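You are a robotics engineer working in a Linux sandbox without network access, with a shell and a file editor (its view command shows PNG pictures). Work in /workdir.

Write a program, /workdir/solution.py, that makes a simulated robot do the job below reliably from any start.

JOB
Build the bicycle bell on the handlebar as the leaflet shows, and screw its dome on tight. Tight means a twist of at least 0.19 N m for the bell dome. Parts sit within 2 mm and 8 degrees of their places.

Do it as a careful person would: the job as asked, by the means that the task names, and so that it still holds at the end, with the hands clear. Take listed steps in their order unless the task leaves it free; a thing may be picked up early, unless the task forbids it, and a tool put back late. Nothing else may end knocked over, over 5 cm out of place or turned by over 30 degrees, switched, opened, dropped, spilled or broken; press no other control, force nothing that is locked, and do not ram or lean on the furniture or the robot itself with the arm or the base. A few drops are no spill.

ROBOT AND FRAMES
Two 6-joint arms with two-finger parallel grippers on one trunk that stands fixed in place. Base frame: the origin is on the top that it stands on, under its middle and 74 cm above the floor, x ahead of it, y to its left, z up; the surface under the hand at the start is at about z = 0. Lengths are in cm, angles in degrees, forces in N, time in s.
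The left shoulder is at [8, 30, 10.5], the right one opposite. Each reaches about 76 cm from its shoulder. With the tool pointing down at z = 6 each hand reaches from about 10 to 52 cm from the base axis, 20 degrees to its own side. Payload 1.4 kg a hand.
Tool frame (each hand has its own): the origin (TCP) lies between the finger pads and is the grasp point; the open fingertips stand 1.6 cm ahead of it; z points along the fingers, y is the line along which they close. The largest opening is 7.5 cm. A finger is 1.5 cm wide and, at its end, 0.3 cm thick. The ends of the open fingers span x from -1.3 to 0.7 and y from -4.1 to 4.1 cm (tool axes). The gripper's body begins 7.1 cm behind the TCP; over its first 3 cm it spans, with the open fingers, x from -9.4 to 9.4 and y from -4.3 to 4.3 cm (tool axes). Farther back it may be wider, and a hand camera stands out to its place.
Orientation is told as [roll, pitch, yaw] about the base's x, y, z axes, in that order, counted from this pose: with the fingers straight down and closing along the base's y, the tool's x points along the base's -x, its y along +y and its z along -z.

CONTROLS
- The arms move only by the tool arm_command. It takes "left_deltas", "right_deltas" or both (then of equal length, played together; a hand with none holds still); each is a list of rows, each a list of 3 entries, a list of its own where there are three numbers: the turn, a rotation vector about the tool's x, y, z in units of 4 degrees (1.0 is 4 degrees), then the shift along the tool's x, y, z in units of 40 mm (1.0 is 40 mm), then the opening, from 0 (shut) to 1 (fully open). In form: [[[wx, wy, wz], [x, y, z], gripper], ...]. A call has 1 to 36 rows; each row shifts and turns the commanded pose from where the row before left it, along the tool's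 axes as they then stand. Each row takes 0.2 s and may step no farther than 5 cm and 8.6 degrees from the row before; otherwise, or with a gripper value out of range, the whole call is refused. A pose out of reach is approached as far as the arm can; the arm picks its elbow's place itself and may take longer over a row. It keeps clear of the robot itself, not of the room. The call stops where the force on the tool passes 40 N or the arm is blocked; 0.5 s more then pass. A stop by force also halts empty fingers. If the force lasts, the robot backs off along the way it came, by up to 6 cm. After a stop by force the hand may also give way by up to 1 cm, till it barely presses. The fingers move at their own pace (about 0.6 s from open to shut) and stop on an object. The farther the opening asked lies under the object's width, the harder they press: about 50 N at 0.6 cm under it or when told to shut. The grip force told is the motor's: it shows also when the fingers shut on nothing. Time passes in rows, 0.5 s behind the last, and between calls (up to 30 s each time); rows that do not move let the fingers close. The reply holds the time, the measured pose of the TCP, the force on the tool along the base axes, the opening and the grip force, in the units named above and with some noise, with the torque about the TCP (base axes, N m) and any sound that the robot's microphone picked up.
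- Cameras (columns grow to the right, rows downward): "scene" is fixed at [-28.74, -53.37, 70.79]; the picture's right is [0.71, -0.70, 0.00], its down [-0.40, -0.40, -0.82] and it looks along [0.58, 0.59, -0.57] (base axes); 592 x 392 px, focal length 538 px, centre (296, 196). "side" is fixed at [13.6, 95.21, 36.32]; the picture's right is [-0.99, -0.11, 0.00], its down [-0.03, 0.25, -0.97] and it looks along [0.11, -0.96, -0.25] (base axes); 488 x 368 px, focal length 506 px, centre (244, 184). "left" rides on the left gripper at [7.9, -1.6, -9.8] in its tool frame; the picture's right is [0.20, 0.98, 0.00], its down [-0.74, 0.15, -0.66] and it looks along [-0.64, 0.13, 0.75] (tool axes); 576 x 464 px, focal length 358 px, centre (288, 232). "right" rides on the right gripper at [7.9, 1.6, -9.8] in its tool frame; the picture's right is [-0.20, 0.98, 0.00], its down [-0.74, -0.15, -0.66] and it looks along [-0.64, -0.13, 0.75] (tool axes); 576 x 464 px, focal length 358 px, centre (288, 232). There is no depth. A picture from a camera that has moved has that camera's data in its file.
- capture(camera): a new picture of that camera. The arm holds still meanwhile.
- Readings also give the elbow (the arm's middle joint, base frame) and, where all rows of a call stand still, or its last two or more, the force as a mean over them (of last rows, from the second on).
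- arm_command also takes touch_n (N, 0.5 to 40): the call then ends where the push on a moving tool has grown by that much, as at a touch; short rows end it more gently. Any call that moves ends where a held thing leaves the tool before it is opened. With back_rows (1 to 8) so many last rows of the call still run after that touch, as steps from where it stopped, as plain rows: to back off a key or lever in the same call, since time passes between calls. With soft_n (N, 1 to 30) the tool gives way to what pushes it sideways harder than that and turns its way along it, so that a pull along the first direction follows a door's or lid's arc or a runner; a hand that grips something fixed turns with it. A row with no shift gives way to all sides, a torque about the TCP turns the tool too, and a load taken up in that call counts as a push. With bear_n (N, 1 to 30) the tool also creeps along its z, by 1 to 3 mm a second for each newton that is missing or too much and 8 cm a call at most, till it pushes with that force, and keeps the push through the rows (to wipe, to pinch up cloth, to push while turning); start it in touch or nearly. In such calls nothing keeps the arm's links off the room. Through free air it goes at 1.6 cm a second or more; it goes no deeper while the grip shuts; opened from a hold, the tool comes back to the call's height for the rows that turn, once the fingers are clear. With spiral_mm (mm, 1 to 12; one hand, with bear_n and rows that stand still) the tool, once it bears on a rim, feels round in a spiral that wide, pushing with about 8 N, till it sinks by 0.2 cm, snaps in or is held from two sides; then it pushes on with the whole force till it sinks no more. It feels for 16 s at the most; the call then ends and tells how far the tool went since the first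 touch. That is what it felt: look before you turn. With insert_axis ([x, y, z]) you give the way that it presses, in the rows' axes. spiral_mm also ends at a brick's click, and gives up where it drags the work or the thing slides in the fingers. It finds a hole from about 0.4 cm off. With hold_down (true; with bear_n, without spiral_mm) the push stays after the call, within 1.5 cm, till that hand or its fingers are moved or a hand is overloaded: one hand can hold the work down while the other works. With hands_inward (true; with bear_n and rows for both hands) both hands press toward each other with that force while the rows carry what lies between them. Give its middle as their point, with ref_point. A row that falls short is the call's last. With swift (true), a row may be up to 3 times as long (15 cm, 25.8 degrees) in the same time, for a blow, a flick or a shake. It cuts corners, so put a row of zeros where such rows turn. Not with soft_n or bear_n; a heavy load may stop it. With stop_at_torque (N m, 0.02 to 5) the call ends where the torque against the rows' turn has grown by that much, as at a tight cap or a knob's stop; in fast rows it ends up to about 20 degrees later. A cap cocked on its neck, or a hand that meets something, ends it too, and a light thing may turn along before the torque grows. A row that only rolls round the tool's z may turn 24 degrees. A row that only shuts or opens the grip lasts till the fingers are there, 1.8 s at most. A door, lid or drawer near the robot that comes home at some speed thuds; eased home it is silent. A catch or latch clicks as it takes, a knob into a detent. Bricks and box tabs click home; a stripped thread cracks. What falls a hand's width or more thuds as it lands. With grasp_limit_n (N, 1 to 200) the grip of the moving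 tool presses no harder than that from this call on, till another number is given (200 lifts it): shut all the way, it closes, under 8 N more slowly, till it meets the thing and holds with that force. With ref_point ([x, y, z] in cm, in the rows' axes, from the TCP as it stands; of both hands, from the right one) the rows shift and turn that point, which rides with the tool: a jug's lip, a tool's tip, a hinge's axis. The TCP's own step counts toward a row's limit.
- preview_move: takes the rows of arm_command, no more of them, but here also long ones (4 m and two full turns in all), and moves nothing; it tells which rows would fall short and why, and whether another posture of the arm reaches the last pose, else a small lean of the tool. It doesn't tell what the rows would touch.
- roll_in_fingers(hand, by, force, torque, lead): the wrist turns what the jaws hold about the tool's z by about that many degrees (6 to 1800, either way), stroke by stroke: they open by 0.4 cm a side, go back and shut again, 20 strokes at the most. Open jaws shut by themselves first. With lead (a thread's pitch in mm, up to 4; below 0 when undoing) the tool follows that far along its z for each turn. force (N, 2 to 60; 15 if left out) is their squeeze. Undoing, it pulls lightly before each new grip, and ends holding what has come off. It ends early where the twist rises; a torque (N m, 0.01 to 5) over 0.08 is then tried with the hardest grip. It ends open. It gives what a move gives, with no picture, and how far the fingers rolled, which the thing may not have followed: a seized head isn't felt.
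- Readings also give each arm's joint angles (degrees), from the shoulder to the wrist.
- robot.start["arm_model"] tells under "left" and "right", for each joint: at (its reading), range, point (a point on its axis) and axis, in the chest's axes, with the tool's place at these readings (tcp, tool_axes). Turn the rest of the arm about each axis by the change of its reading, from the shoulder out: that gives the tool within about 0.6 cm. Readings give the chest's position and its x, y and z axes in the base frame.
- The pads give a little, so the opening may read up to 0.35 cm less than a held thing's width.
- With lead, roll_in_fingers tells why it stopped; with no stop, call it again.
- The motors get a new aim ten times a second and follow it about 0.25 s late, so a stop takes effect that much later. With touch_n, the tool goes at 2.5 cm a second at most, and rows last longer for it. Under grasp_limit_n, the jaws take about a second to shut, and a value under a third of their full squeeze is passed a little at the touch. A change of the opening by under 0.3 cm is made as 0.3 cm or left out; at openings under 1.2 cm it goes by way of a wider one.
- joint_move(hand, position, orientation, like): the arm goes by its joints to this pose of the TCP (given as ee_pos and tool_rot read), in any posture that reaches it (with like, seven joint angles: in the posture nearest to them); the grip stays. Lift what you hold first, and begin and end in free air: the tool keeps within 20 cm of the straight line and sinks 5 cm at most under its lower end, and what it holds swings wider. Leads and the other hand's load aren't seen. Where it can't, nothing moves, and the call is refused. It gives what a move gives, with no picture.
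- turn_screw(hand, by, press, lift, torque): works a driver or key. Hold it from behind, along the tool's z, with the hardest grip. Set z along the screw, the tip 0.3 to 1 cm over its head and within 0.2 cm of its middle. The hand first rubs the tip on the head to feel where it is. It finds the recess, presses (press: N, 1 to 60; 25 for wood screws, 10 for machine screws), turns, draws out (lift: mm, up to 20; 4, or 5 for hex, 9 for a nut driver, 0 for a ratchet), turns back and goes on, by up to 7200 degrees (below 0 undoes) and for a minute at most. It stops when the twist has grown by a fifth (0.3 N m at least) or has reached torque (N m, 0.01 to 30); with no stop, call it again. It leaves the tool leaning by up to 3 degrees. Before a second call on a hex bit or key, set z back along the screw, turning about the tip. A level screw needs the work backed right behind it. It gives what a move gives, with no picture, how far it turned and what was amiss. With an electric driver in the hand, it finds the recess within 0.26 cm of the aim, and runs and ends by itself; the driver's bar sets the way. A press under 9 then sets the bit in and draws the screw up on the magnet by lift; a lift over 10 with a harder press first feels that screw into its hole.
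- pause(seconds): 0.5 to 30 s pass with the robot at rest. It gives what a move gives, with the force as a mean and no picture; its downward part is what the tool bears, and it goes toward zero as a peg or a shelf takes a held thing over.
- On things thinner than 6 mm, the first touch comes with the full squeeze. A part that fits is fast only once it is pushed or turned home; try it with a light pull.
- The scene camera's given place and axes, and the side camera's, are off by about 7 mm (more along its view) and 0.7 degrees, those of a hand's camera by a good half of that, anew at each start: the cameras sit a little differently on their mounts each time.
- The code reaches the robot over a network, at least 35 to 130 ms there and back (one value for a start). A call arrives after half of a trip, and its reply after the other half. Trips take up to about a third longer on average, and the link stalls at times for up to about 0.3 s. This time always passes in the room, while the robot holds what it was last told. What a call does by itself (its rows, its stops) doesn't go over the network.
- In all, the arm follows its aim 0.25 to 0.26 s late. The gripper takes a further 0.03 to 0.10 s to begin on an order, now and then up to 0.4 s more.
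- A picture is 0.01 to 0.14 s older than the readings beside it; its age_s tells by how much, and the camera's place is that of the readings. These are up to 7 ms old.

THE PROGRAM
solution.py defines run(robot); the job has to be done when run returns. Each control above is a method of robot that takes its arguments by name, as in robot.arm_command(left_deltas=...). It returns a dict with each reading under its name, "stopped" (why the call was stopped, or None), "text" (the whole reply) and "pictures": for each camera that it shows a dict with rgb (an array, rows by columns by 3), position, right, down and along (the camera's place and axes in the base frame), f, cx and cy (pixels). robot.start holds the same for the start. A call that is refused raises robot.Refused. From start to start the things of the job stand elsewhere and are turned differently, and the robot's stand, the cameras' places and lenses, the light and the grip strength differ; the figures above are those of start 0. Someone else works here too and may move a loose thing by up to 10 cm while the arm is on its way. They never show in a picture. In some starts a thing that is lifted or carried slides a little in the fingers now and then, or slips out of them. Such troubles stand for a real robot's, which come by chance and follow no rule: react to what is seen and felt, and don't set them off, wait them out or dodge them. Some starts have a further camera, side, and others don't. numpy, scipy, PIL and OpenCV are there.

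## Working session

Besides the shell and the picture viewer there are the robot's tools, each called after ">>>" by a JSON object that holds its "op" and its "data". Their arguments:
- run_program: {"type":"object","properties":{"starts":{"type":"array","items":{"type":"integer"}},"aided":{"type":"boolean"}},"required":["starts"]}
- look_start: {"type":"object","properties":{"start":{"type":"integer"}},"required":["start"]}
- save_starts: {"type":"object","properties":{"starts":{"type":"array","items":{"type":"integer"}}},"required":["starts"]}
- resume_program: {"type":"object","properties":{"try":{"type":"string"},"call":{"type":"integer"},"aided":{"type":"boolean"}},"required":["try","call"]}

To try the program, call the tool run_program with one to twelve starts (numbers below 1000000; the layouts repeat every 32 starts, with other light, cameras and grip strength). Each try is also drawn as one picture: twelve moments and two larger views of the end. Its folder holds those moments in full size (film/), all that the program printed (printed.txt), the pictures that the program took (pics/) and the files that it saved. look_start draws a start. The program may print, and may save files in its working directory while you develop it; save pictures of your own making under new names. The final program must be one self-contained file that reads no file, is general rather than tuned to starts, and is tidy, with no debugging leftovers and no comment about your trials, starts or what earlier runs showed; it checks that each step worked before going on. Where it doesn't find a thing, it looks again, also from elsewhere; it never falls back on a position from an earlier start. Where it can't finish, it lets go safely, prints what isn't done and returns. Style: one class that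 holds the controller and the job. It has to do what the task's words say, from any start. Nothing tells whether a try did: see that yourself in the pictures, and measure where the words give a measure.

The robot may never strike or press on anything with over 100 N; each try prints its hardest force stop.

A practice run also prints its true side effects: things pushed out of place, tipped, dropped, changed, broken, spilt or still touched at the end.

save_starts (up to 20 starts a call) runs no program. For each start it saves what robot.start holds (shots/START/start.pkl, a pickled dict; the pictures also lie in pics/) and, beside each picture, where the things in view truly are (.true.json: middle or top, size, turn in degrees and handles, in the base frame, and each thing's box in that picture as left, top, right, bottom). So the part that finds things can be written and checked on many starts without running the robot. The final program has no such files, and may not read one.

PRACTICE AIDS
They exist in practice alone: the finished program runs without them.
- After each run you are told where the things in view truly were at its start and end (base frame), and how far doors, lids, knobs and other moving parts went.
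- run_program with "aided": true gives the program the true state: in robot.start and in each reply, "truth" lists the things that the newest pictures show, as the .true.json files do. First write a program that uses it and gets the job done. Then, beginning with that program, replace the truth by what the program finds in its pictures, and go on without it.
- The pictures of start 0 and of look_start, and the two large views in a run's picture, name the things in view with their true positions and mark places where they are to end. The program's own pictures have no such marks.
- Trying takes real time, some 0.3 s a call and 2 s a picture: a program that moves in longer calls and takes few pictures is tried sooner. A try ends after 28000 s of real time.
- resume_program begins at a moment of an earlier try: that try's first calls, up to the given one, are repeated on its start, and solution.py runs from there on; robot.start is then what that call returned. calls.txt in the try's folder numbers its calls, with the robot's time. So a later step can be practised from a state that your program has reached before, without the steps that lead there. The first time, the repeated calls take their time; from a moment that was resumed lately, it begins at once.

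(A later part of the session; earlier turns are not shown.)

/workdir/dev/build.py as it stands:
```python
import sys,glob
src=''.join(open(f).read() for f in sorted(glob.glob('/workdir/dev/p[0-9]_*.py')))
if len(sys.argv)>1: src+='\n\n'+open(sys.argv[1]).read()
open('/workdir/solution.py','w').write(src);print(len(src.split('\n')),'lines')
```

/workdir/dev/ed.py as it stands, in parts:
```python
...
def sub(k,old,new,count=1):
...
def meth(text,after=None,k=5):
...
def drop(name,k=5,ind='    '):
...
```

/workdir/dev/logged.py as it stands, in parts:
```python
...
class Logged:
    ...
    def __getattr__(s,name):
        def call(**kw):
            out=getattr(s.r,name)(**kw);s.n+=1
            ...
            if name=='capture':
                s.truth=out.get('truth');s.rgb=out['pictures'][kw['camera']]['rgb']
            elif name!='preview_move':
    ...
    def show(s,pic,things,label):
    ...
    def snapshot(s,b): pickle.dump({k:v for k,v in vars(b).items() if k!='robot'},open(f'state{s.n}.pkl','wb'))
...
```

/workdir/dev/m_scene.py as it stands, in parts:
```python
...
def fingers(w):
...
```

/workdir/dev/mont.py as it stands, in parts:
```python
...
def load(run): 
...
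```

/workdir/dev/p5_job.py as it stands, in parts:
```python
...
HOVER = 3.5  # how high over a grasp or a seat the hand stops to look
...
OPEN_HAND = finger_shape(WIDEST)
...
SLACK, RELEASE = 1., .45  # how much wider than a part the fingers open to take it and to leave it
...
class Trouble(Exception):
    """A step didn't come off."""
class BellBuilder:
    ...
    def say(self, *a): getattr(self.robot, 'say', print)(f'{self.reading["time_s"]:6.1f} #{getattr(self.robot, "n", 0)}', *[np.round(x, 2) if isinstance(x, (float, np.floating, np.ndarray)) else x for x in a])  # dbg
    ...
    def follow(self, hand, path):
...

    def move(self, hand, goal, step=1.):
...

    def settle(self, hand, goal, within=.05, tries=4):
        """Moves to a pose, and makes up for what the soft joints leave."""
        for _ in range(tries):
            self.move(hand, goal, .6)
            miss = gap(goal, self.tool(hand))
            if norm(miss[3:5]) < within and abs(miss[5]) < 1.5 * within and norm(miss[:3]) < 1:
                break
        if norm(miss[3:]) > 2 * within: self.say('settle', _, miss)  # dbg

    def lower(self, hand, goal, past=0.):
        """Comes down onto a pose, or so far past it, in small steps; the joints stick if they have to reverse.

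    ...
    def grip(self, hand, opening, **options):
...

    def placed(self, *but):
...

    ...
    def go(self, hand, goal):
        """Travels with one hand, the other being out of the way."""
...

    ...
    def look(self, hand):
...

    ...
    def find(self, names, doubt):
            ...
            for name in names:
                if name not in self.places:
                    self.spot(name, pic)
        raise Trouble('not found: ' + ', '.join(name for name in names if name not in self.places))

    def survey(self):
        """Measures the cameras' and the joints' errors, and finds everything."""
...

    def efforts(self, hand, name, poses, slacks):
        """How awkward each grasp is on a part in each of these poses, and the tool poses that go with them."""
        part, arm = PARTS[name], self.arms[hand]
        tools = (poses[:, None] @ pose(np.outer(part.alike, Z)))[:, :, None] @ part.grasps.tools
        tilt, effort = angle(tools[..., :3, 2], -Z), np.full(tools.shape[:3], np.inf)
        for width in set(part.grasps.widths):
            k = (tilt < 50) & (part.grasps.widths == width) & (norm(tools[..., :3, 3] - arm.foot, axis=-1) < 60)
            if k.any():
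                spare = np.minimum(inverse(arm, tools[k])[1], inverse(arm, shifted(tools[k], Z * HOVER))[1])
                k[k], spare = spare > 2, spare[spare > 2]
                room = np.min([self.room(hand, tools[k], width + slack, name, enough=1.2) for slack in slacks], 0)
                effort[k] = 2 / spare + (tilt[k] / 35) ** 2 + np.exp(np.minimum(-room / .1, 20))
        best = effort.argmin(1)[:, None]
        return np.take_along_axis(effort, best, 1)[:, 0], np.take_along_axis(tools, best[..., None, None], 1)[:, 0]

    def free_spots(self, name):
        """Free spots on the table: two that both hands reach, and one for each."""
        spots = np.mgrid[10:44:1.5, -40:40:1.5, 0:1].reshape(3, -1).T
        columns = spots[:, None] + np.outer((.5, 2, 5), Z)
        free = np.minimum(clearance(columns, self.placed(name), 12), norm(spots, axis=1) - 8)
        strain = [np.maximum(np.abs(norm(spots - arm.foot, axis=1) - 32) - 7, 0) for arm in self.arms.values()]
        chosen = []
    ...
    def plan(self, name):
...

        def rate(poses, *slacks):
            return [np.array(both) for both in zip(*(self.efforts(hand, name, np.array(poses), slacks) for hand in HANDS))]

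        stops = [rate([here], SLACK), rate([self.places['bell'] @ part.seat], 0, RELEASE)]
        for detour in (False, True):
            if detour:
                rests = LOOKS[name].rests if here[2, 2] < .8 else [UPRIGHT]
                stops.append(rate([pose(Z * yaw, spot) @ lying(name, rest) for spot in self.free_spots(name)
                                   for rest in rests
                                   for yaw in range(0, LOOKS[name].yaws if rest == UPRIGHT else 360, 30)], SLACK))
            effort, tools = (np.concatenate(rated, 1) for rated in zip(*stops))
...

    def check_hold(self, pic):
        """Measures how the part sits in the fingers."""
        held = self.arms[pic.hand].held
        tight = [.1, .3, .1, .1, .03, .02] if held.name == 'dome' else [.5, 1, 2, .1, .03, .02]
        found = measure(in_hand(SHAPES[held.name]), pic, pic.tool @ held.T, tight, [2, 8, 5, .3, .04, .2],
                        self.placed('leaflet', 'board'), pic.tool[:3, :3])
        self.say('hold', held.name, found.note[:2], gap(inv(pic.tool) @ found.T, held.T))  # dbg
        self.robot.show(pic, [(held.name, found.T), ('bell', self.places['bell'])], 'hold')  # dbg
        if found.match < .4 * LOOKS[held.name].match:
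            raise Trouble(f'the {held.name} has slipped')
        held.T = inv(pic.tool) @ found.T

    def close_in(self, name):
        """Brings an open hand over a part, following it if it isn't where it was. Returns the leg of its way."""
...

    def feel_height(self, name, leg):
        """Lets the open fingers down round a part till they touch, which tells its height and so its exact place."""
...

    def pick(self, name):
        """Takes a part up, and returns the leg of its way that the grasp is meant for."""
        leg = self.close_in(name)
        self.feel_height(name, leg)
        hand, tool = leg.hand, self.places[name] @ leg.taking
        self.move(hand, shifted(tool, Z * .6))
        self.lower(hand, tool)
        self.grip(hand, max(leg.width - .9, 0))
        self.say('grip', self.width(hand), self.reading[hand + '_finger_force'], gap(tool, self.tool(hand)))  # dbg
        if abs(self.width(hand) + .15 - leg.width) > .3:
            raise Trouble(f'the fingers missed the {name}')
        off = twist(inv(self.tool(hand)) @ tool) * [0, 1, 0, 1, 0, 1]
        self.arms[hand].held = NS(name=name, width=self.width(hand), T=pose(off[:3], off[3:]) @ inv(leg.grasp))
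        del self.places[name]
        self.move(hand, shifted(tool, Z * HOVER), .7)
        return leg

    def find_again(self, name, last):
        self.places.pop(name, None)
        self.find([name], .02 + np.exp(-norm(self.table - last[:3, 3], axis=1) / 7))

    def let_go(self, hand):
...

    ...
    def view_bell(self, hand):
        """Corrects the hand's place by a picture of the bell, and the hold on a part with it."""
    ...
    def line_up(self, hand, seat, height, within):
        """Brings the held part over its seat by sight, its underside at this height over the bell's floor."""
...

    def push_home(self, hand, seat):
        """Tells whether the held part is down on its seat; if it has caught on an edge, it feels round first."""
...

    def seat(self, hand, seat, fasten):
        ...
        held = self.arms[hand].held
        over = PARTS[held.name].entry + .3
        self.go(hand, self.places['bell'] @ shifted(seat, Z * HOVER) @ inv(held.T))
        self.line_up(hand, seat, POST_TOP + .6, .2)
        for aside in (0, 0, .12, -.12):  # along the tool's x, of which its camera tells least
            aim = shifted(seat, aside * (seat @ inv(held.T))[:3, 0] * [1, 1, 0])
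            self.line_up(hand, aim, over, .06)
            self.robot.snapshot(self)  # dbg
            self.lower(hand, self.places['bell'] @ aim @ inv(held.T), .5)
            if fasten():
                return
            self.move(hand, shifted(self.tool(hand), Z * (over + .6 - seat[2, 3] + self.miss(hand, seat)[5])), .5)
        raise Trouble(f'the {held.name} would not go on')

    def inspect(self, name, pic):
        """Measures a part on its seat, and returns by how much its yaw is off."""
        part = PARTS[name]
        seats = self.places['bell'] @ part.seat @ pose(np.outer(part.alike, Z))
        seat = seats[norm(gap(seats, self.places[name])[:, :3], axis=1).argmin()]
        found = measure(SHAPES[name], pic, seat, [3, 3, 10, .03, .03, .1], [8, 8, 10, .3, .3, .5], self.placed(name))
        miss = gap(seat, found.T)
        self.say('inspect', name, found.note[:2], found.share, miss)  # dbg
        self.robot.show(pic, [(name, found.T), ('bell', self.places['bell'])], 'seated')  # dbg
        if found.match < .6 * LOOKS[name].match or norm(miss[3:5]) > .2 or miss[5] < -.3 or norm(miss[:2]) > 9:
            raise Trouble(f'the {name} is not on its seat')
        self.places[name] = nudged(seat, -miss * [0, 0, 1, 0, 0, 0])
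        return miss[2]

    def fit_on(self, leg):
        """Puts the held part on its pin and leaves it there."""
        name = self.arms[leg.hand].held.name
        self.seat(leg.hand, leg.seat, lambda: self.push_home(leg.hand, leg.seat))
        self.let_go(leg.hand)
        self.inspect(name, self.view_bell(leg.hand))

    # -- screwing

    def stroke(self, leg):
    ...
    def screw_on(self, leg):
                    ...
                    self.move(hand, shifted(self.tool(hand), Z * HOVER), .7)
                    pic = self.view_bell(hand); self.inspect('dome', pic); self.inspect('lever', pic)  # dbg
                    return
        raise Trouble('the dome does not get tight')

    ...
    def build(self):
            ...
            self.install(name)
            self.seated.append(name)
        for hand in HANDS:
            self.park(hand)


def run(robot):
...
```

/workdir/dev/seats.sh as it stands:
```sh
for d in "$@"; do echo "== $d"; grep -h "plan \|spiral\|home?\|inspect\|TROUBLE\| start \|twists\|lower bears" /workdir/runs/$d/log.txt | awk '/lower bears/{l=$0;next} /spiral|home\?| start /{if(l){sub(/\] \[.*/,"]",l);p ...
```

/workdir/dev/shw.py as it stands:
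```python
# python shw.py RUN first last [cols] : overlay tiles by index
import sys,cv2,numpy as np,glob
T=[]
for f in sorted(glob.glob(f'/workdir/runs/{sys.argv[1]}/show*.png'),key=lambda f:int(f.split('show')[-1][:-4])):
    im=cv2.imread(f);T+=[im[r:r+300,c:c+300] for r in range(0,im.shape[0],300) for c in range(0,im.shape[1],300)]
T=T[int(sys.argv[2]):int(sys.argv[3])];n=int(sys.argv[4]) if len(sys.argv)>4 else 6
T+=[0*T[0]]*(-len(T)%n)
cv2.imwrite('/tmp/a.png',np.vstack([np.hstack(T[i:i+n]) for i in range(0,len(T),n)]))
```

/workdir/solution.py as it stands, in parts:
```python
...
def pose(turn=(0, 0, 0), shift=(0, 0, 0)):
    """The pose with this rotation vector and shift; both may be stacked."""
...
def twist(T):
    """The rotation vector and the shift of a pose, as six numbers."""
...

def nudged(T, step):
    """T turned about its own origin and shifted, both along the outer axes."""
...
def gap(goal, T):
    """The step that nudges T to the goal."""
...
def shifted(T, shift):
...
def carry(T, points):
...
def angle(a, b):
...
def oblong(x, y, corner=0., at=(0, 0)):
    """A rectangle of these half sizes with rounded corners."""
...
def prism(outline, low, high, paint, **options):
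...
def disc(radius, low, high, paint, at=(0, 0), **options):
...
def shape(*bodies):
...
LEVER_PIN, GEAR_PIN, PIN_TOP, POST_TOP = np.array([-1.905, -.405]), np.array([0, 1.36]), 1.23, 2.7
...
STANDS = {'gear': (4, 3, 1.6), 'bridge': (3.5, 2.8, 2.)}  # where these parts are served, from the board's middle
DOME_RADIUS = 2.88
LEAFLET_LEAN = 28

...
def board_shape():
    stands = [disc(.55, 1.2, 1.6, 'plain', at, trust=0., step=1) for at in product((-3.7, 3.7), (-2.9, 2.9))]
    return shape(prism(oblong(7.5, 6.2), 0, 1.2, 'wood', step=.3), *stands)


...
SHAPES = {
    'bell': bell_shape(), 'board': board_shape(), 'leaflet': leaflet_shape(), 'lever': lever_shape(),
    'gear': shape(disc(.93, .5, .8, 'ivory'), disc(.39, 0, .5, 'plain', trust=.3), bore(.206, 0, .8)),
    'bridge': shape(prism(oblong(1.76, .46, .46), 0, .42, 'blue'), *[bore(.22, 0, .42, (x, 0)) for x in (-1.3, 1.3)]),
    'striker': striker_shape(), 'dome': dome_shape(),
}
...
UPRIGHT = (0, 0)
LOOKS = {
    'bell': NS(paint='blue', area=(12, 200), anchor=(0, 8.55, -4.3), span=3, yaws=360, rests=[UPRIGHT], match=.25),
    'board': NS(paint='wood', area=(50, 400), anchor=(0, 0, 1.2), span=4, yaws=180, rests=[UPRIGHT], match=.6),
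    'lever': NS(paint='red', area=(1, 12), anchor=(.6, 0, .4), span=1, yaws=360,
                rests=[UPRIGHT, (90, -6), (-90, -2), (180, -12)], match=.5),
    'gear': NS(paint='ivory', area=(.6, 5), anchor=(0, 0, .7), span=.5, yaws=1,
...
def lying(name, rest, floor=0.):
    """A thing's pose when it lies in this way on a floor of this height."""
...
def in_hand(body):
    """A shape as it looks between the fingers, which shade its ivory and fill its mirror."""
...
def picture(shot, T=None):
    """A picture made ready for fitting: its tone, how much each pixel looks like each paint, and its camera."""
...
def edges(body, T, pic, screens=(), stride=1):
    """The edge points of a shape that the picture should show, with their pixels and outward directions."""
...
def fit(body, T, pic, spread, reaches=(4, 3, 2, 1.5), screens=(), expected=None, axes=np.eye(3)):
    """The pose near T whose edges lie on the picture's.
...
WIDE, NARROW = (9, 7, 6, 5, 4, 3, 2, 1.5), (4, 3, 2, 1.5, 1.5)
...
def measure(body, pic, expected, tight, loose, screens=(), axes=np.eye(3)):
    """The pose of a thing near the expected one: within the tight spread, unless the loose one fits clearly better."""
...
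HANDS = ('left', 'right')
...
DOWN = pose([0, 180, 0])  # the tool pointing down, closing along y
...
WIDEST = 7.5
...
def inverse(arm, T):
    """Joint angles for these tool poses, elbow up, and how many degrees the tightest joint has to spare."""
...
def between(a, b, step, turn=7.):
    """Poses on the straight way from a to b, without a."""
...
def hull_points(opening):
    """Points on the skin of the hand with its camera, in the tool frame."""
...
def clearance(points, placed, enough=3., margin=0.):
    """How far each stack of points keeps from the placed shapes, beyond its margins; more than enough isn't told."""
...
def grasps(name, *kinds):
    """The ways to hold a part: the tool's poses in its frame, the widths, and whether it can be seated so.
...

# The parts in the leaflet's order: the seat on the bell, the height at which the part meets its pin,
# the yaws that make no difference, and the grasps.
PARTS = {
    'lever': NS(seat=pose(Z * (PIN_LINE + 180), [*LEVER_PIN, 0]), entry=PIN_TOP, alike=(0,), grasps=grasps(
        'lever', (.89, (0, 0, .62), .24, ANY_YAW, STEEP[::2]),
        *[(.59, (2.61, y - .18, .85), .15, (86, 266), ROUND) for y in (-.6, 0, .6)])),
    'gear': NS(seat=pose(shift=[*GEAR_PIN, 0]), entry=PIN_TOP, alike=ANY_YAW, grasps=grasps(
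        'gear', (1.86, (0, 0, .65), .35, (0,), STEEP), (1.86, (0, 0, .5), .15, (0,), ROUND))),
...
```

View /tmp/a.png

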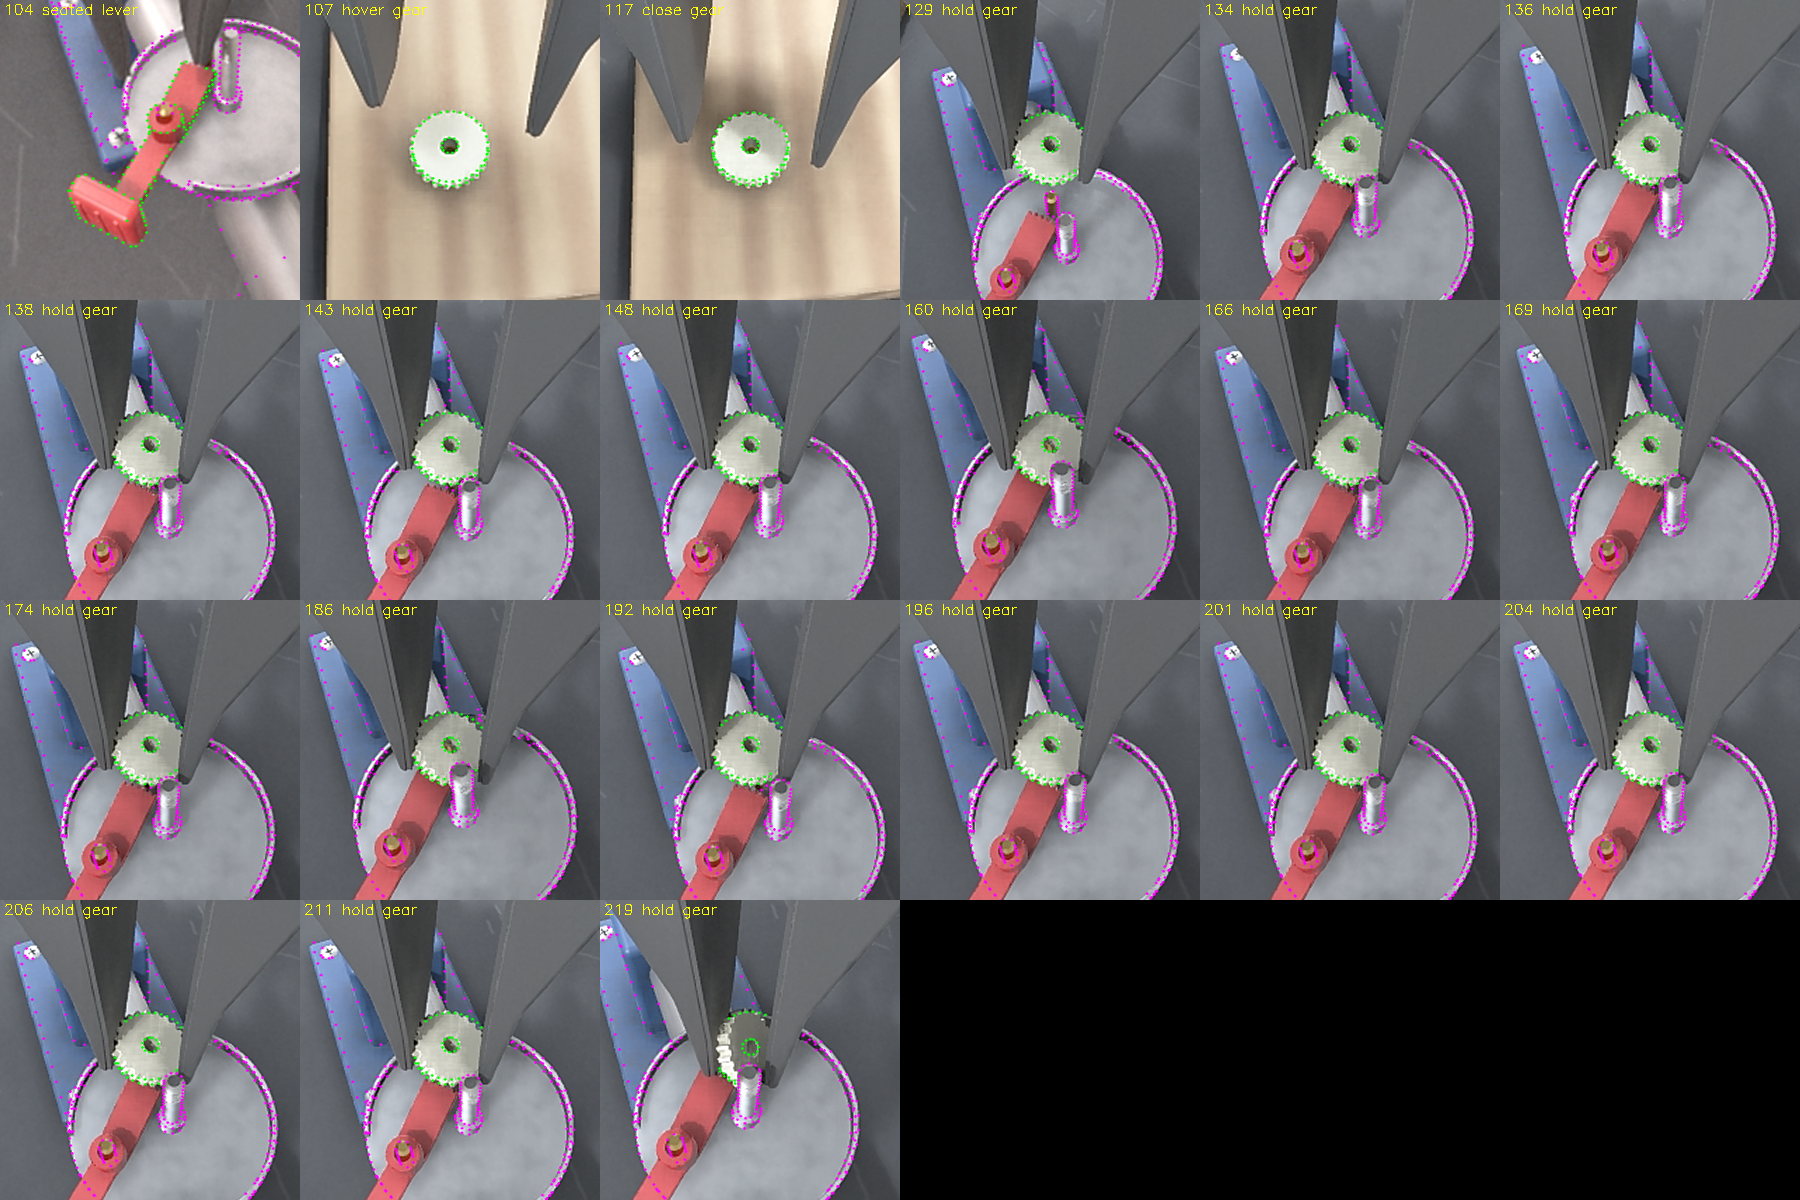

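```bash
cd /workdir/dev; cat > crops.py <<'E'
# python crops.py RUN:call[,call..] ... : enlarged crops round the fingertips
import sys,pickle,numpy as np,cv2
from mont import mont
ims=[]
for a in sys.argv[1:]:
    run,ns=a.split(':');st,C=pickle.load(open(f'/workdir/runs/{run}/calls.pkl','rb'))
    off=int(open(f'/workdir/runs/{run}/calls.txt').read().strip().split('\n')[-1].split()[0])-len(C)
    for n in map(int,ns.split(',')):
        _,kw,o=C[n-1-off];h=kw['camera'];rgb=o['pictures'][h]['rgb'];cx=288;cy=200
        im=((rgb/255.)**.7*255).astype(np.uint8)[cy-110:cy+90,cx-100:cx+100][::-1,::-1,::-1]
        im=cv2.resize(im,(450,450),interpolation=cv2.INTER_CUBIC);cv2.putText(im,f'{run[-2:]} #{n}',(3,14),0,.5,(0,255,255));ims.append(im)
ims+=[0*ims[0]]*(-len(ims)%4)
cv2.imwrite('/tmp/a.png',np.vstack([np.hstack(ims[i:i+4]) for i in range(0,len(ims),4)]))
E
python crops.py 027_start65:85,108,177,330 027_start69:169,191,314,317 027_start70:177,193,342,345
```

```text
(no output)
```

View /tmp/a.png

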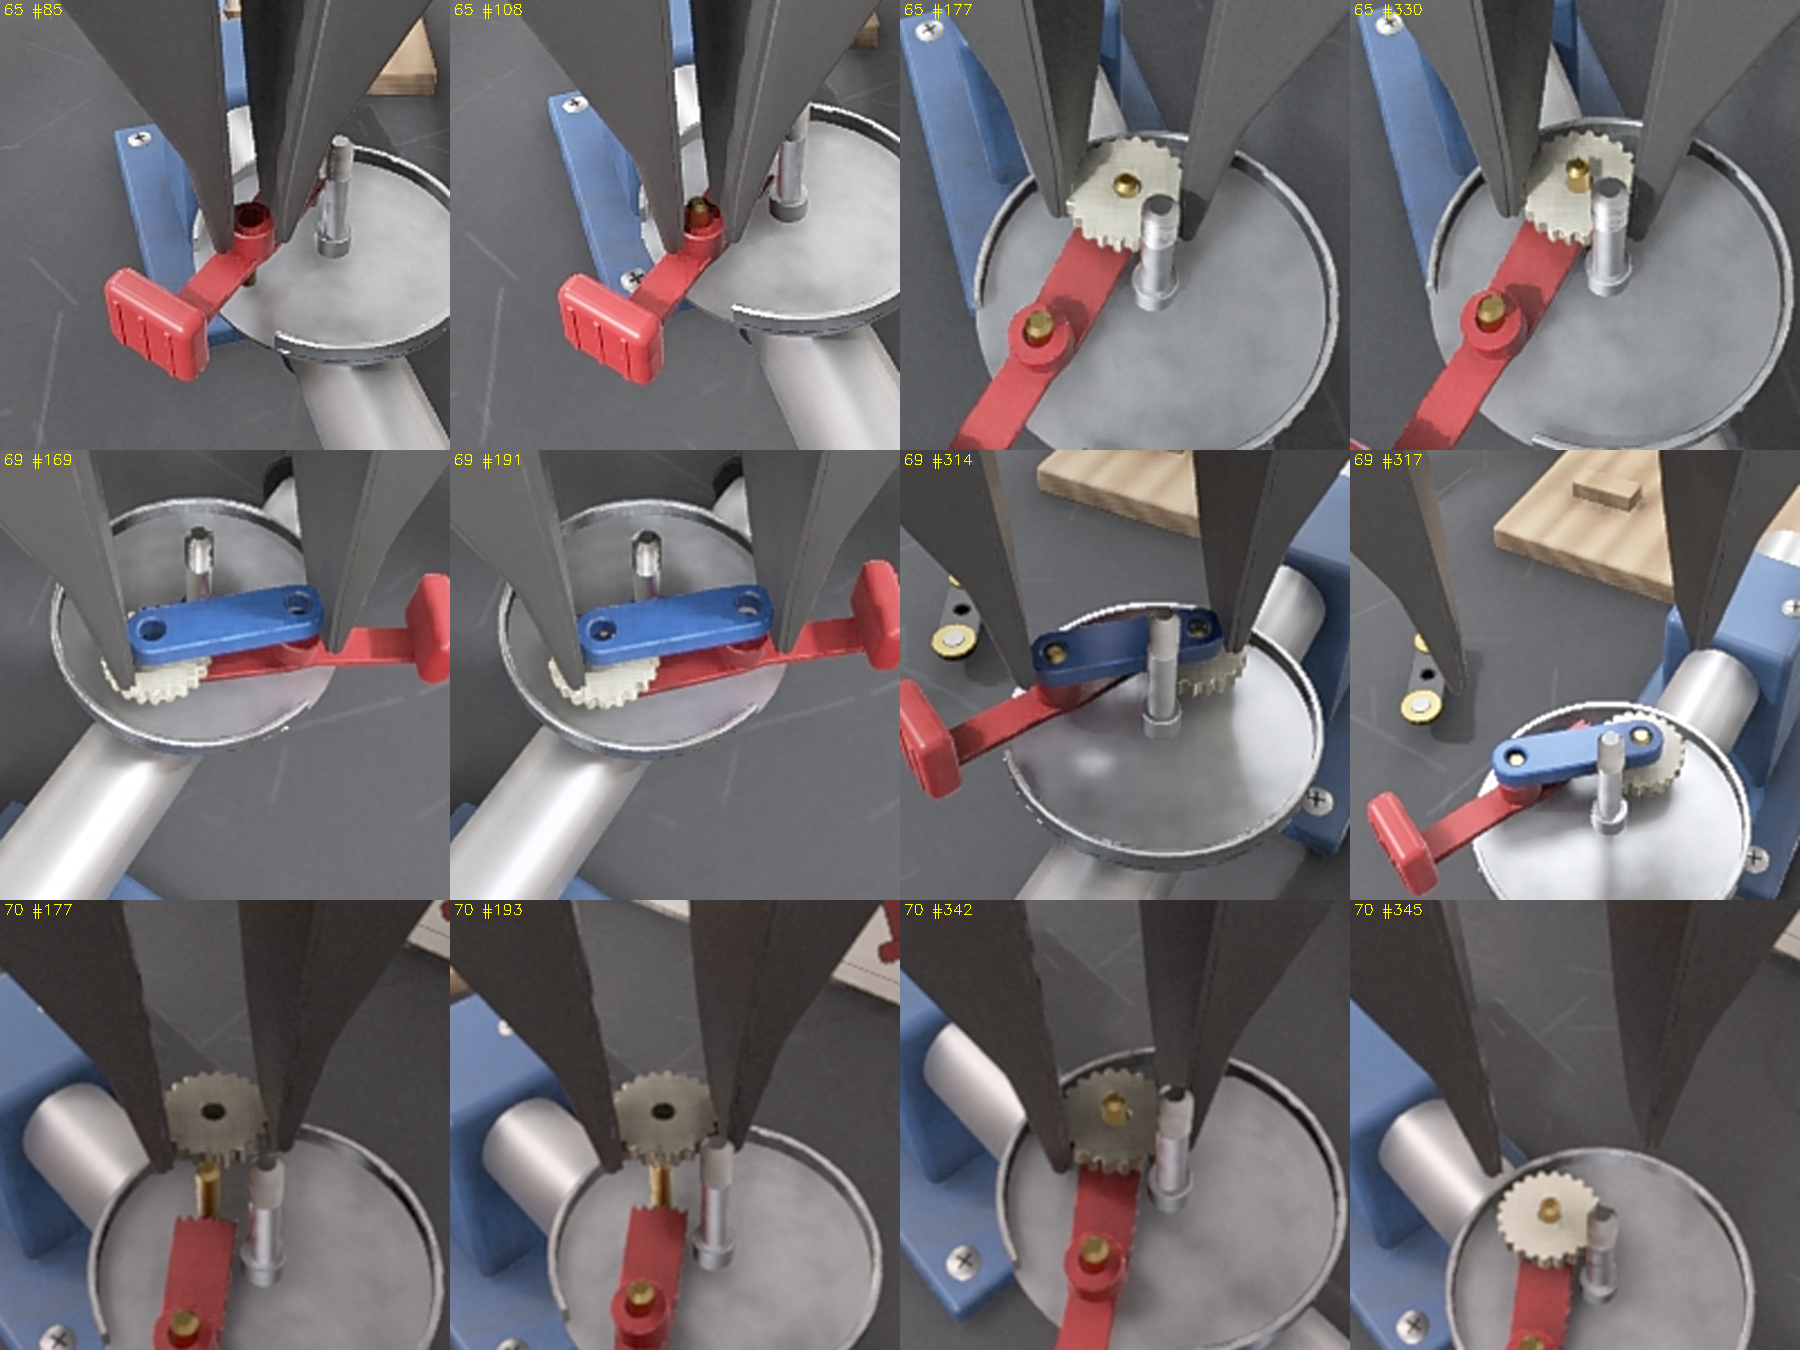

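```bash
cd /workdir/runs; f(){ grep -h "touch\|close \|grip \|hold \|lower bears\|lower free\|home\|TROUBLE\|plan " $1/log.txt | awk '/hold /{n=split($0,a,/[][]/);m=split(a[4],v," ");if(v[4]^2+v[6]^2<.003&&last~/hold/)next} {last=$0;print}' | cut -c8-140 | sed 's/  */ /g;s/total.*//' ; }; f 027_start67 | sed -n '14,45p'; echo; f 027_start65 | sed -n '6,24p'; echo; f 027_start70 | sed -n '14,40p'
```

```text
#84 hold lever [0.59 0.61] [-0.11 -0.41 0.26 0. 0. 0. ]
#109 TROUBLE the lever could not be lined up
#112 hold lever [0.62 0.65] [ 0.19 -0.21 0.71 0. 0.03 -0.01]
#119 lower bears [ 0.08 0.15 -0.14 -0.04 -0.07 0.13] [ 0.29 0.04 0.05 -0.2 3. 6. ]
#122 plan lever right stop 1 
#126 close lever [ 0.58 0.62 1.63 1.66 0.26 0.04 -0.04 0.11] 0.97 [0.12 0.27 0.13 0.01 0.03 0. ]
#130 lower free [ 0.23 -0.04 0.1 0.09 0.09 -0.02]
#131 grip 0.75 59.0 [-0.03 -0.22 0.2 0.05 0.06 -0.02]
#135 hold lever [0.52 0.6 ] [-0.18 0.56 -0.41 -0.05 -0.01 0.01]
#140 hold lever [0.52 0.63] [-1.38 0.49 -0.98 -0.18 0.02 0.24]
#156 lower bears [ 0.08 0.09 -0.13 0.02 0.02 -0.79] [ 0.03 0.03 -0. -1.4 3.5 4.9 ]
#160 hold lever [0.6 0.61] [-0.12 -0.19 1.51 -0.01 0. 0. ]
#160 home? [-1.28 2.64 0.98 -0.07 -0.07 -0.87]
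#166 hold lever [0.59 0.6 ] [-0.08 -0. 0.2 -0. -0. 0. ]
#181 lower bears [-0.1 0.13 -0.05 0.01 0.04 -0.76] [0.17 0.02 0.01 1.6 2.5 4.1 ]
#185 hold lever [0.6 0.62] [-0.1 -0.22 0.68 -0. -0. 0. ]
#185 home? [-1.31 2.64 0.06 -0.08 -0.07 -0.83]
#191 hold lever [0.6 0.61] [-0.06 -0.15 0.15 -0. 0. 0. ]
#216 TROUBLE the lever could not be lined up
#219 hold lever [0.58 0.6 ] [ 0.21 0.38 0.55 0. 0.02 -0. ]
#228 lower bears [-0.13 0.29 0.29 -0.04 -0.09 0.37] [ 0.19 0.08 0.01 -0.4 2.9 4.9 ]
#231 plan lever right stop 1 
#235 close lever [ 0.72 0.73 1.27 0.52 -0.36 0. 0.03 -0.03] 0.9 [ 0.27 -0. -0.35 0.05 0.08 -0. ]
#240 lower free [-0.08 0.16 -0.21 0.1 0.05 -0.03]
#241 grip 0.75 58.8 [-0.07 0.26 -0.2 0.13 0.01 0.01]
#245 hold lever [0.64 0.69] [-0.03 -0.13 -1.35 0.04 -0.01 0.01]
#268 lower bears [-0.07 -0.09 -0.19 -0.04 -0.07 0.15] [0.22 0.2 0.02 0.1 2.3 4.5 ]
#270 hold lever [0.75 0.76] [ 0.26 -0.32 0.24 0.01 -0.01 0. ]
#270 home? [-0.33 -0.01 0.24 -0.01 -0.09 0.09]
#273 TROUBLE the lever is not on its seat
#340 TROUBLE not found: lever
#410 TROUBLE not found: lever

#46 lower bears [ 0.11 0.08 0.22 -0.04 0.06 -0.3 ] [0.12 0.09 0. 1.1 3.6 5.4 ]
#49 plan lever right stop 1 
#54 close lever [ 0.75 0.8 0.74 0.78 0.17 -0.05 -0.1 0.16] 0.94 [ 0.27 -0.05 -0.34 0.02 -0.04 0. ]
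#59 lower bears [ 0.09 0.03 -0.06 0.06 -0.05 -0.18] [ 0.25 0.04 -0.01 1.2 1.9 3.9 ]
#61 grip 0.76 52.3 [-0.16 -0.11 -0.09 0.1 -0.09 -0.22]
#66 hold lever [0.71 0.76] [ 0. 0.13 -1.25 -0.02 -0. -0.01]
#81 lower bears [-0.35 0.18 -0.24 0.01 -0.01 -0.88] [0.08 0.07 0.01 2. 5. 3.9 ]
#85 hold lever [0.75 0.75] [-0.01 -0.06 -0.18 0.01 -0. -0.01]
#85 home? [-1.71 1.18 -0.24 -0.02 0.07 -0.93]
#91 hold lever [0.73 0.75] [ 0.13 -0.87 -2.03 -0.01 0.01 -0.01]
#106 lower bears [-0.51 0.11 0.01 -0. -0.17 0.25] [0.06 0.01 0. 2.3 3.5 3.7 ]
#108 hold lever [0.83 0.84] [-0.11 0.14 0.02 0.02 -0. -0. ]
#108 home? [-0.61 -0.05 -0.07 -0.05 -0.23 0.26]
#111 plan gear left stop 1 
#121 lower bears [-0.13 0.09 0.03 0.04 -0.02 -0.01] [ 0.3 0.03 -0. 2.4 2.6 3.9 ]
#122 touch 0.68 -0.03 drift [-0.05 -0. -0.1 -0.07 0.22 0.15]
#124 close gear [ 0.47 0.49 -1.29 -0.48 -0.03 0.04 -0.17 0.25] 1.0 [ 0.03 -0.04 -0.26 -0.01 0.08 0. ]
#130 lower free [-0.07 -0.16 -0.21 -0.03 -0.06 0.11]
#131 grip 1.73 39.5 [-0.08 -0.16 -0.12 -0.02 -0.02 0.1 ]

#90 TROUBLE the gear is not between the fingers
#94 plan gear left stop 2 
#104 lower bears [ 0.15 0.28 0.11 -0.08 -0.04 -0.16] [ 0.05 -0. 0.03 3.1 3.1 6. ]
#105 touch 0.76 -0.21 drift [-0.02 -0.01 -0.2 0.1 0.12 0.21]
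#107 close gear [ 0.56 0.57 0.21 -2.16 -0.1 0.03 0.09 -0.13] 1.0 [-0.04 -0.01 0.44 -0.06 -0.18 -0. ]
#114 lower free [ 0.05 0.37 0.05 0.02 0.03 -0.03]
#115 grip 1.73 43.3 [ 0.09 0.05 -0.15 -0.01 0.05 0.06]
#119 hold gear [0.67 0.69] [-0.04 0.13 0.07 0.08 -0. 0. ]
#123 lower bears [ 0.14 0.16 0.05 -0.02 -0. -0.47] [0.25 0.03 0.04 0.2 3.5 4.2 ]
#126 plan gear right stop 1 
#131 close gear [ 0.62 0.64 2.52 1.28 0.69 -0.05 0.04 0.06] 1.0 [ 0.05 0.06 -0.39 -0.17 0. 0. ]
#136 lower free [ 0.22 -0.06 0.11 -0.11 0.05 0.08]
#137 grip 1.7 41.5 [ 0.07 0.1 0.03 -0.09 -0.02 0.09]
#142 hold gear [0.58 0.65] [ 0.15 0.89 0.03 -0.13 0.05 0. ]
#173 lower bears [ 0.56 -0.43 -0.06 0.01 -0.12 -1.59] [ 0.03 21. ]
#177 hold gear [0.52 0.6 ] [-0.51 3.9 -0.03 0.02 -0. 0.02]
#177 home? [ 1.97 -1.24 -0.14 -0.58 -0.52 -0.89]
#183 hold gear [0.65 0.65] [ 0.03 0.22 -0.13 -0. 0.01 0. ]
#189 lower bears [-0.3 0.11 -0.19 0.02 0.01 -1.55] [0.01 0.01 2.8 4.4 ]
#193 hold gear [0.71 0.71] [ 0. -0.01 -0.03 0. -0. 0. ]
#193 home? [-1.14 1.75 0.2 -0.1 0.01 -1.55]
#199 hold gear [0.65 0.65] [-0.01 0.14 0.02 -0.01 -0. 0. ]
#222 lower bears [ 0.05 -0.01 0.13 0. 0.05 -1.52] [0.02 0.02 0.02 2.5 2.6 5.8 ]
#226 hold gear [0.67 0.67] [ 0.02 0.23 -0.06 0. 0. 0. ]
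#226 home? [-0.94 1.05 0.3 0.05 0.04 -1.55]
#232 hold gear [0.66 0.66] [ 0.01 0.15 0.01 -0. 0. 0. ]
#257 TROUBLE the gear could not be lined up
```

```bash
cd /workdir/dev
cat > /tmp/e.py <<'E'
from ed import *
meth('''
    def settle(self, hand, goal, within=.05, tries=4):
        """Moves to a pose in free air, and makes up for what the soft joints leave."""
        for _ in range(tries):
            self.move(hand, goal, .6)
            miss = gap(goal, self.tool(hand))
            if norm(miss[3:5]) < within and abs(miss[5]) < 3 * within and norm(miss[:3]) < 1:
                break
            if norm(self.reading[hand + '_force']) > 6:
                raise Trouble(f'the {hand} hand is caught on something')
''')
meth('''
    def efforts(self, hand, name, poses, slacks):
        """How awkward each grasp is on a part in each of these poses and like yaws, and the tool's poses for that."""
        part, arm = PARTS[name], self.arms[hand]
        tools = (poses[:, None] @ pose(np.outer(part.alike, Z)))[:, :, None] @ part.grasps.tools
        tilt, effort = angle(tools[..., :3, 2], -Z), np.full(tools.shape[:3], np.inf)
        for width in set(part.grasps.widths):
            k = (tilt < 50) & (part.grasps.widths == width) & (norm(tools[..., :3, 3] - arm.foot, axis=-1) < 60)
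            if k.any():
                spare = np.minimum(inverse(arm, tools[k])[1], inverse(arm, shifted(tools[k], Z * HOVER))[1])
                k[k], spare = spare > 2, spare[spare > 2]
                room = np.min([self.room(hand, tools[k], width + slack, name, enough=1.2) for slack in slacks], 0)
                effort[k] = 2 / spare + (tilt[k] / 35) ** 2 + np.exp(np.minimum(-room / .1, 20))
        return effort, tools

    def rate(self, name, poses, *slacks):
        """The same for both hands, and for the best of the like yaws only."""
        effort, tools = map(np.array, zip(*(self.efforts(hand, name, np.array(poses), slacks) for hand in HANDS)))
        best = effort.argmin(2)[:, :, None]
        return effort.min(2), np.take_along_axis(tools, best[..., None, None], 2)[:, :, 0]
''')
sub(5,'''
        def rate(poses, *slacks):
            return [np.array(both) for both in zip(*(self.efforts(hand, name, np.array(poses), slacks) for hand in HANDS))]

        stops = [rate([here], SLACK), rate([self.places['bell'] @ part.seat], 0, RELEASE)]''','''        stops = [self.rate(name, [here], SLACK), self.rate(name, [self.places['bell'] @ part.seat], 0, RELEASE)]''')
sub(5,'''                stops.append(rate([pose(Z * yaw, spot) @ lying(name, rest) for spot in self.free_spots(name)
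                                   for rest in rests
                                   for yaw in range(0, LOOKS[name].yaws if rest == UPRIGHT else 360, 30)], SLACK))''',
'''                poses = [pose(Z * yaw, spot) @ lying(name, rest) for spot in self.free_spots(name) for rest in rests
                         for yaw in range(0, LOOKS[name].yaws if rest == UPRIGHT else 360, 30)]
                stops.append(self.rate(name, poses, SLACK))''')
meth('''
    def check_hold(self, pic):
        """Measures how the part sits in the fingers. How deep it sits is known better by touch than by a picture."""
        held = self.arms[pic.hand].held
        tight = [.1, .3, .1, .1, .03, .01] if held.name == 'dome' else [.5, 1, 2, .1, .03, .01]
        found = measure(in_hand(SHAPES[held.name]), pic, pic.tool @ held.T, tight, [3, 8, 5, .3, .04, .015],
                        self.placed('leaflet', 'board'), pic.tool[:3, :3])
        self.say('hold', held.name, found.note[:2], gap(inv(pic.tool) @ found.T, held.T))  # dbg
        self.robot.show(pic, [(held.name, found.T), ('bell', self.places['bell'])], 'hold')  # dbg
        if found.match < .4 * LOOKS[held.name].match:
            raise Trouble(f'the {held.name} has slipped')
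        held.T = inv(pic.tool) @ found.T
''')
meth('''
    def feel_height(self, hand, tool):
        """Learns the hand's true height by touching the nearest flat and free spot with the open fingertips."""
        arm, points = self.arms[hand], hull_points(self.width(hand))
        lowest = min(carry(tool, points), key=lambda point: point[2])
        asides = np.mgrid[-4:4.1:.5, -4:4.1:.5, 0:1].reshape(3, -1).T
        shifts = np.concatenate([asides + Z * (level - lowest[2]) for level in (0, BOARD_TOP)])
        ground = [(self.fixtures, np.eye(4)), *self.placed('bell', 'leaflet', *PARTS)]
        shifts = shifts[(clearance((lowest + shifts - Z * .5)[:, None], ground) < -.45)
                        & (inverse(arm, shifted(tool, shifts * [1, 1, 0] + Z * HOVER))[1] > 2)]
        for shift in shifts[norm(shifts, axis=1).argsort()]:
            touch, over = shifted(tool, shift), shifted(tool, shift * [1, 1, 0] + Z * HOVER)
            way = between(over, shifted(touch, Z * .5), .5)
            if shift[2] > -2.5 and self.room(hand, way[-1], self.width(hand), enough=1.2) > .2 and \\
                    self.room(hand, way, self.width(hand), enough=1.2).min() > .2:
                self.follow(hand, np.r_[between(self.tool(hand), over, 1.), between(over, shifted(touch, Z * .8), .6)])
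                if self.lower(hand, touch, .9):
                    error = (touch - self.tool(hand))[2, 3]
                    self.say('touch', shift, error, 'drift', twist(arm.drift))  # dbg
                    arm.drift = shifted(arm.drift, Z * error * (abs(error) < .7))
                if norm(shift[:2]):
                    self.follow(hand, np.r_[between(self.tool(hand), over, .7), between(over, shifted(tool, Z * HOVER), 1.)])
                return
        self.say('no touch')  # dbg
''')
meth('''
    def take(self, name, leg):
        """Comes down round a part and shuts the fingers on it."""
        hand, tool = leg.hand, self.places[name] @ leg.taking
        self.move(hand, shifted(tool, Z * .6))
        if self.lower(hand, tool) and (self.tool(hand) - tool)[2, 3] > .3:
            raise Trouble(f'a finger has come down on something by the {name}')
        self.grip(hand, max(leg.width - .9, 0))
        self.say('grip', self.width(hand), self.reading[hand + '_finger_force'], gap(tool, self.tool(hand)))  # dbg
        if abs(self.width(hand) + .15 - leg.width) > .3:
            raise Trouble(f'the fingers missed the {name}')
        off = twist(inv(self.tool(hand)) @ tool) * [0, 1, 0, 1, 0, 1]
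        self.arms[hand].held = NS(name=name, width=self.width(hand), T=pose(off[:3], off[3:]) @ inv(leg.grasp))
        del self.places[name]
''',after='feel_height')
meth('''
    def pick(self, name):
        """Takes a part up, and returns the leg of its way that the grasp is meant for."""
        leg = self.close_in(name)
        hand, before = leg.hand, self.places[name]
        self.feel_height(hand, before @ leg.taking)
        self.move(hand, shifted(before @ leg.taking, Z * 1.3), .5)
        pic = self.look(hand)
        found = measure(in_hand(SHAPES[name]), pic, before, [.5, .5, 5, .5, .5, .01], [8, 8, 5, .5, .5, .02],
                        self.placed(name, 'board'))
        self.say('close', name, found.note[:2], found.share, gap(found.T, before))  # dbg
        self.robot.show(pic, [(name, found.T)], 'close')  # dbg
        if found.match < .7 * LOOKS[name].match:
            raise Trouble(f'the {name} is not between the fingers')
        self.places[name] = found.T
        self.take(name, leg)
        self.move(hand, shifted(self.tool(hand), Z * HOVER), .7)
        return leg
''')
drop('push_home')
meth('''
    def on_pin(self, hand, seat):
        """Tells whether the held part has gone onto its pin.

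        If it stands on the pin's top instead, its height there tells how far off its distance from the camera is.
        """
        pic, held = self.view_bell(hand), self.arms[hand].held
        miss, length = self.miss(hand, seat), PARTS[held.name].entry - seat[2, 3]
        sunk = length + miss[5]
        self.say('home?', miss)  # dbg
        if sunk > min(length / 2, .42):
            return miss[5] < .4 and norm(miss[3:5]) < .35
        ray = (pic.tool @ held.T - pic.T)[:3, 3]
        held.T = inv(pic.tool) @ shifted(pic.tool @ held.T, ray * np.clip(sunk, -.5, .5) / ray[2])
        return False
''',after='line_up')
sub(5,"over = PARTS[held.name].entry + .3","over = PARTS[held.name].entry + .45")
sub(5,"for aside in (0, 0, .12, -.12):","for aside in (0, 0, .1, -.1):")
sub(5,"""        self.line_up(hand, seat, POST_TOP + .6, .2)
        for aside in (0, 0, .1, -.1):  # along the tool's x, of which its camera tells least
""","""        for aside in (0, 0, .1, -.1):  # along the tool's x, of which its camera tells least
            self.line_up(hand, seat, POST_TOP + .6, .15)
""")
sub(5,"""            self.move(hand, shifted(self.tool(hand), Z * (over + .6 - seat[2, 3] + self.miss(hand, seat)[5])), .5)
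""","""            self.move(hand, shifted(self.tool(hand), Z * (self.miss(hand, seat)[5] + POST_TOP + 1 - seat[2, 3])), .5)
""")
meth('''
    def inspect(self, name, pic):
        """Measures how a part sits on its pin. Returns its turn and its height from the seat, or None if unseen."""
        part = PARTS[name]
        seats = self.places['bell'] @ part.seat @ pose(np.outer(part.alike, Z))
        seat = seats[norm(gap(seats, self.places[name])[:, :3], axis=1).argmin()]
        yaws = range(-80, 81, 20) if name in TURNING else (0,)
        starts = [shifted(seat, Z * height) @ pose(Z * yaw)
                  for height in np.arange(0, part.entry - part.seat[2, 3], .4) for yaw in yaws]
        found = max((fit(in_hand(SHAPES[name]), T, pic, [2, 2, 10, .02, .02, .15], WIDE[1:], self.placed(name))
                     for T in starts), key=lambda found: found.match * min(found.share, .2))
        off = gap(found.T, seat)
        self.say('inspect', name, found.match, found.share, off)  # dbg
        self.robot.show(pic, [(name, found.T), ('bell', self.places['bell'])], 'seated')  # dbg
        if found.match > .7 * LOOKS[name].match and found.share > .15 and norm(off[3:5]) < .2:
            self.places[name] = nudged(seat, off * [0, 0, name in TURNING, 0, 0, off[5] > .15])
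            return NS(seat=seat, turn=off[2] * (name in TURNING), height=off[5])
''')
meth('''
    def view_part(self, name):
        """Inspects a part on the bell from where the hand is, and else from the places that show it best."""
        found = self.inspect(name, self.view_bell(self.active))
        if found:
            return found
        views, body = [], SHAPES[name]
        for hand, arm in self.arms.items():
            tools = pose(np.outer(range(0, 360, 30), Z), self.places[name][:3, 3] * [1, 1, 0] + Z * 14) @ DOWN
            for tool in tools[inverse(arm, tools)[1] > 3]:
                arm.lens.T = tool @ arm.mount
                share = edges(body, self.places[name], arm.lens, [(OPEN_HAND, tool), *self.placed(name)]).share
                views.append((share * (self.room(hand, tool, WIDEST) > 1), hand, tool))
        for _, hand, tool in sorted(views, key=lambda view: -view[0])[:3]:
            self.arms[hand].opening = WIDEST
            self.go(hand, tool)
            found = self.inspect(name, self.view_bell(hand))
            if found:
                return found
        raise Trouble(f'the {name} is not on its pin')

    def reseat(self, name, seat):
        """Takes hold of a part that is on its pin, turns it to its place and lets it down."""
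        part, poses = PARTS[name], np.array([self.places[name], seat])
        effort, tools = map(np.array, zip(*(self.efforts(hand, name, poses, (0, SLACK)) for hand in HANDS)))
        h, alike, g = np.unravel_index(effort.max(1).argmin(), effort[:, 0].shape)
        self.say('reseat', name, HANDS[h], effort[h, :, alike, g], twist(tools[h, 0, alike, g] @ inv(DOWN)), part.grasps.widths[g])  # dbg
        if effort[h, :, alike, g].max() > 30:
            raise Trouble(f'there is no room to set the {name} right')
        hand, taking = HANDS[h], inv(poses[0]) @ tools[h, 0, alike, g]
        self.arms[hand].opening = part.grasps.widths[g] + SLACK
        self.go(hand, shifted(poses[0] @ taking, Z * HOVER))
        for height in (HOVER, 1.5):
            self.settle(hand, shifted(poses[0] @ taking, Z * height), .08)
            self.view_bell(hand)
        self.take(name, NS(hand=hand, taking=taking, grasp=taking, width=part.grasps.widths[g]))
        held, level = self.arms[hand].held, shifted(seat, Z * (poses[0] - seat)[2, 3])
        self.follow(hand, between(poses[0], level, 1., 3.) @ inv(held.T))
        self.lower(hand, seat @ inv(held.T))
        self.let_go(hand)

    def set_right(self, name):
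        """Makes sure that a part sits down on its seat and points the right way."""
        for _ in range(4):
            found = self.view_part(name)
            if abs(found.turn) < 3.5 and found.height < .17:
                return
            self.reseat(name, found.seat)
        raise Trouble(f'the {name} does not stay in its place')
''',after='inspect')
meth('''
    def fit_on(self, leg):
        """Puts the held part on its pin and leaves it there."""
        name = self.arms[leg.hand].held.name
        self.seat(leg.hand, leg.seat, lambda: self.on_pin(leg.hand, leg.seat))
        self.let_go(leg.hand)
        self.robot.snapshot(self)  # dbg
        self.set_right(name)
''')
sub(5,"                    pic = self.view_bell(hand); self.inspect('dome', pic); self.inspect('lever', pic)  # dbg\n","")
sub(5,"""            self.seated.append(name)
""","""            self.seated.append(name)
            if name in ('bridge', 'dome'):
                self.robot.snapshot(self)  # dbg
                self.set_right('lever')
""")
sub(5,"""                if name not in self.places:
                    self.find_again(name, last)
""","")
sub(5,"""            try:
                self.robot.snapshot(self)  # dbg
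""","""            if name not in self.places:
                self.find_again(name, last)
            try:
                self.robot.snapshot(self)  # dbg
""")
sub(4,"""

# The parts in""","""
TURNING = ('lever', 'striker')  # these spin on their pins, and have to point a certain way

# The parts in""")
sub(2,"DOME_RADIUS = 2.88\n","BOARD_TOP = 1.2\nDOME_RADIUS = 2.88\n")
sub(2,"disc(.55, 1.2, 1.6, 'plain'","disc(.55, BOARD_TOP, 1.6, 'plain'")
sub(2,"prism(oblong(7.5, 6.2), 0, 1.2, 'wood'","prism(oblong(7.5, 6.2), 0, BOARD_TOP, 'wood'")
E
PYTHONPATH=. python /tmp/e.py; python build.py; python -c "import solution" 2>&1 | tail -3; cd ..; python -m pyflakes solution.py 2>&1 | head; grep -n "def fit_on" -A12 dev/p5_job.py
```

```text
1388 lines
python3.13: No module named pyflakes
640:    def fit_on(self, leg):
641-        """Puts the held part on its pin and leaves it there."""
642-        name = self.arms[leg.hand].held.name
643-        self.seat(leg.hand, leg.seat, lambda: self.on_pin(leg.hand, leg.seat))
644-        self.let_go(leg.hand)
645-        self.robot.snapshot(self)  # dbg
646-        self.set_right(name)
647-
648-    # -- screwing
649-
650-    def stroke(self, leg):
651-        """The hand's poses on the dome, clockwise, over the longest arc that it can turn."""
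652-        arm = self.arms[leg.hand]
```

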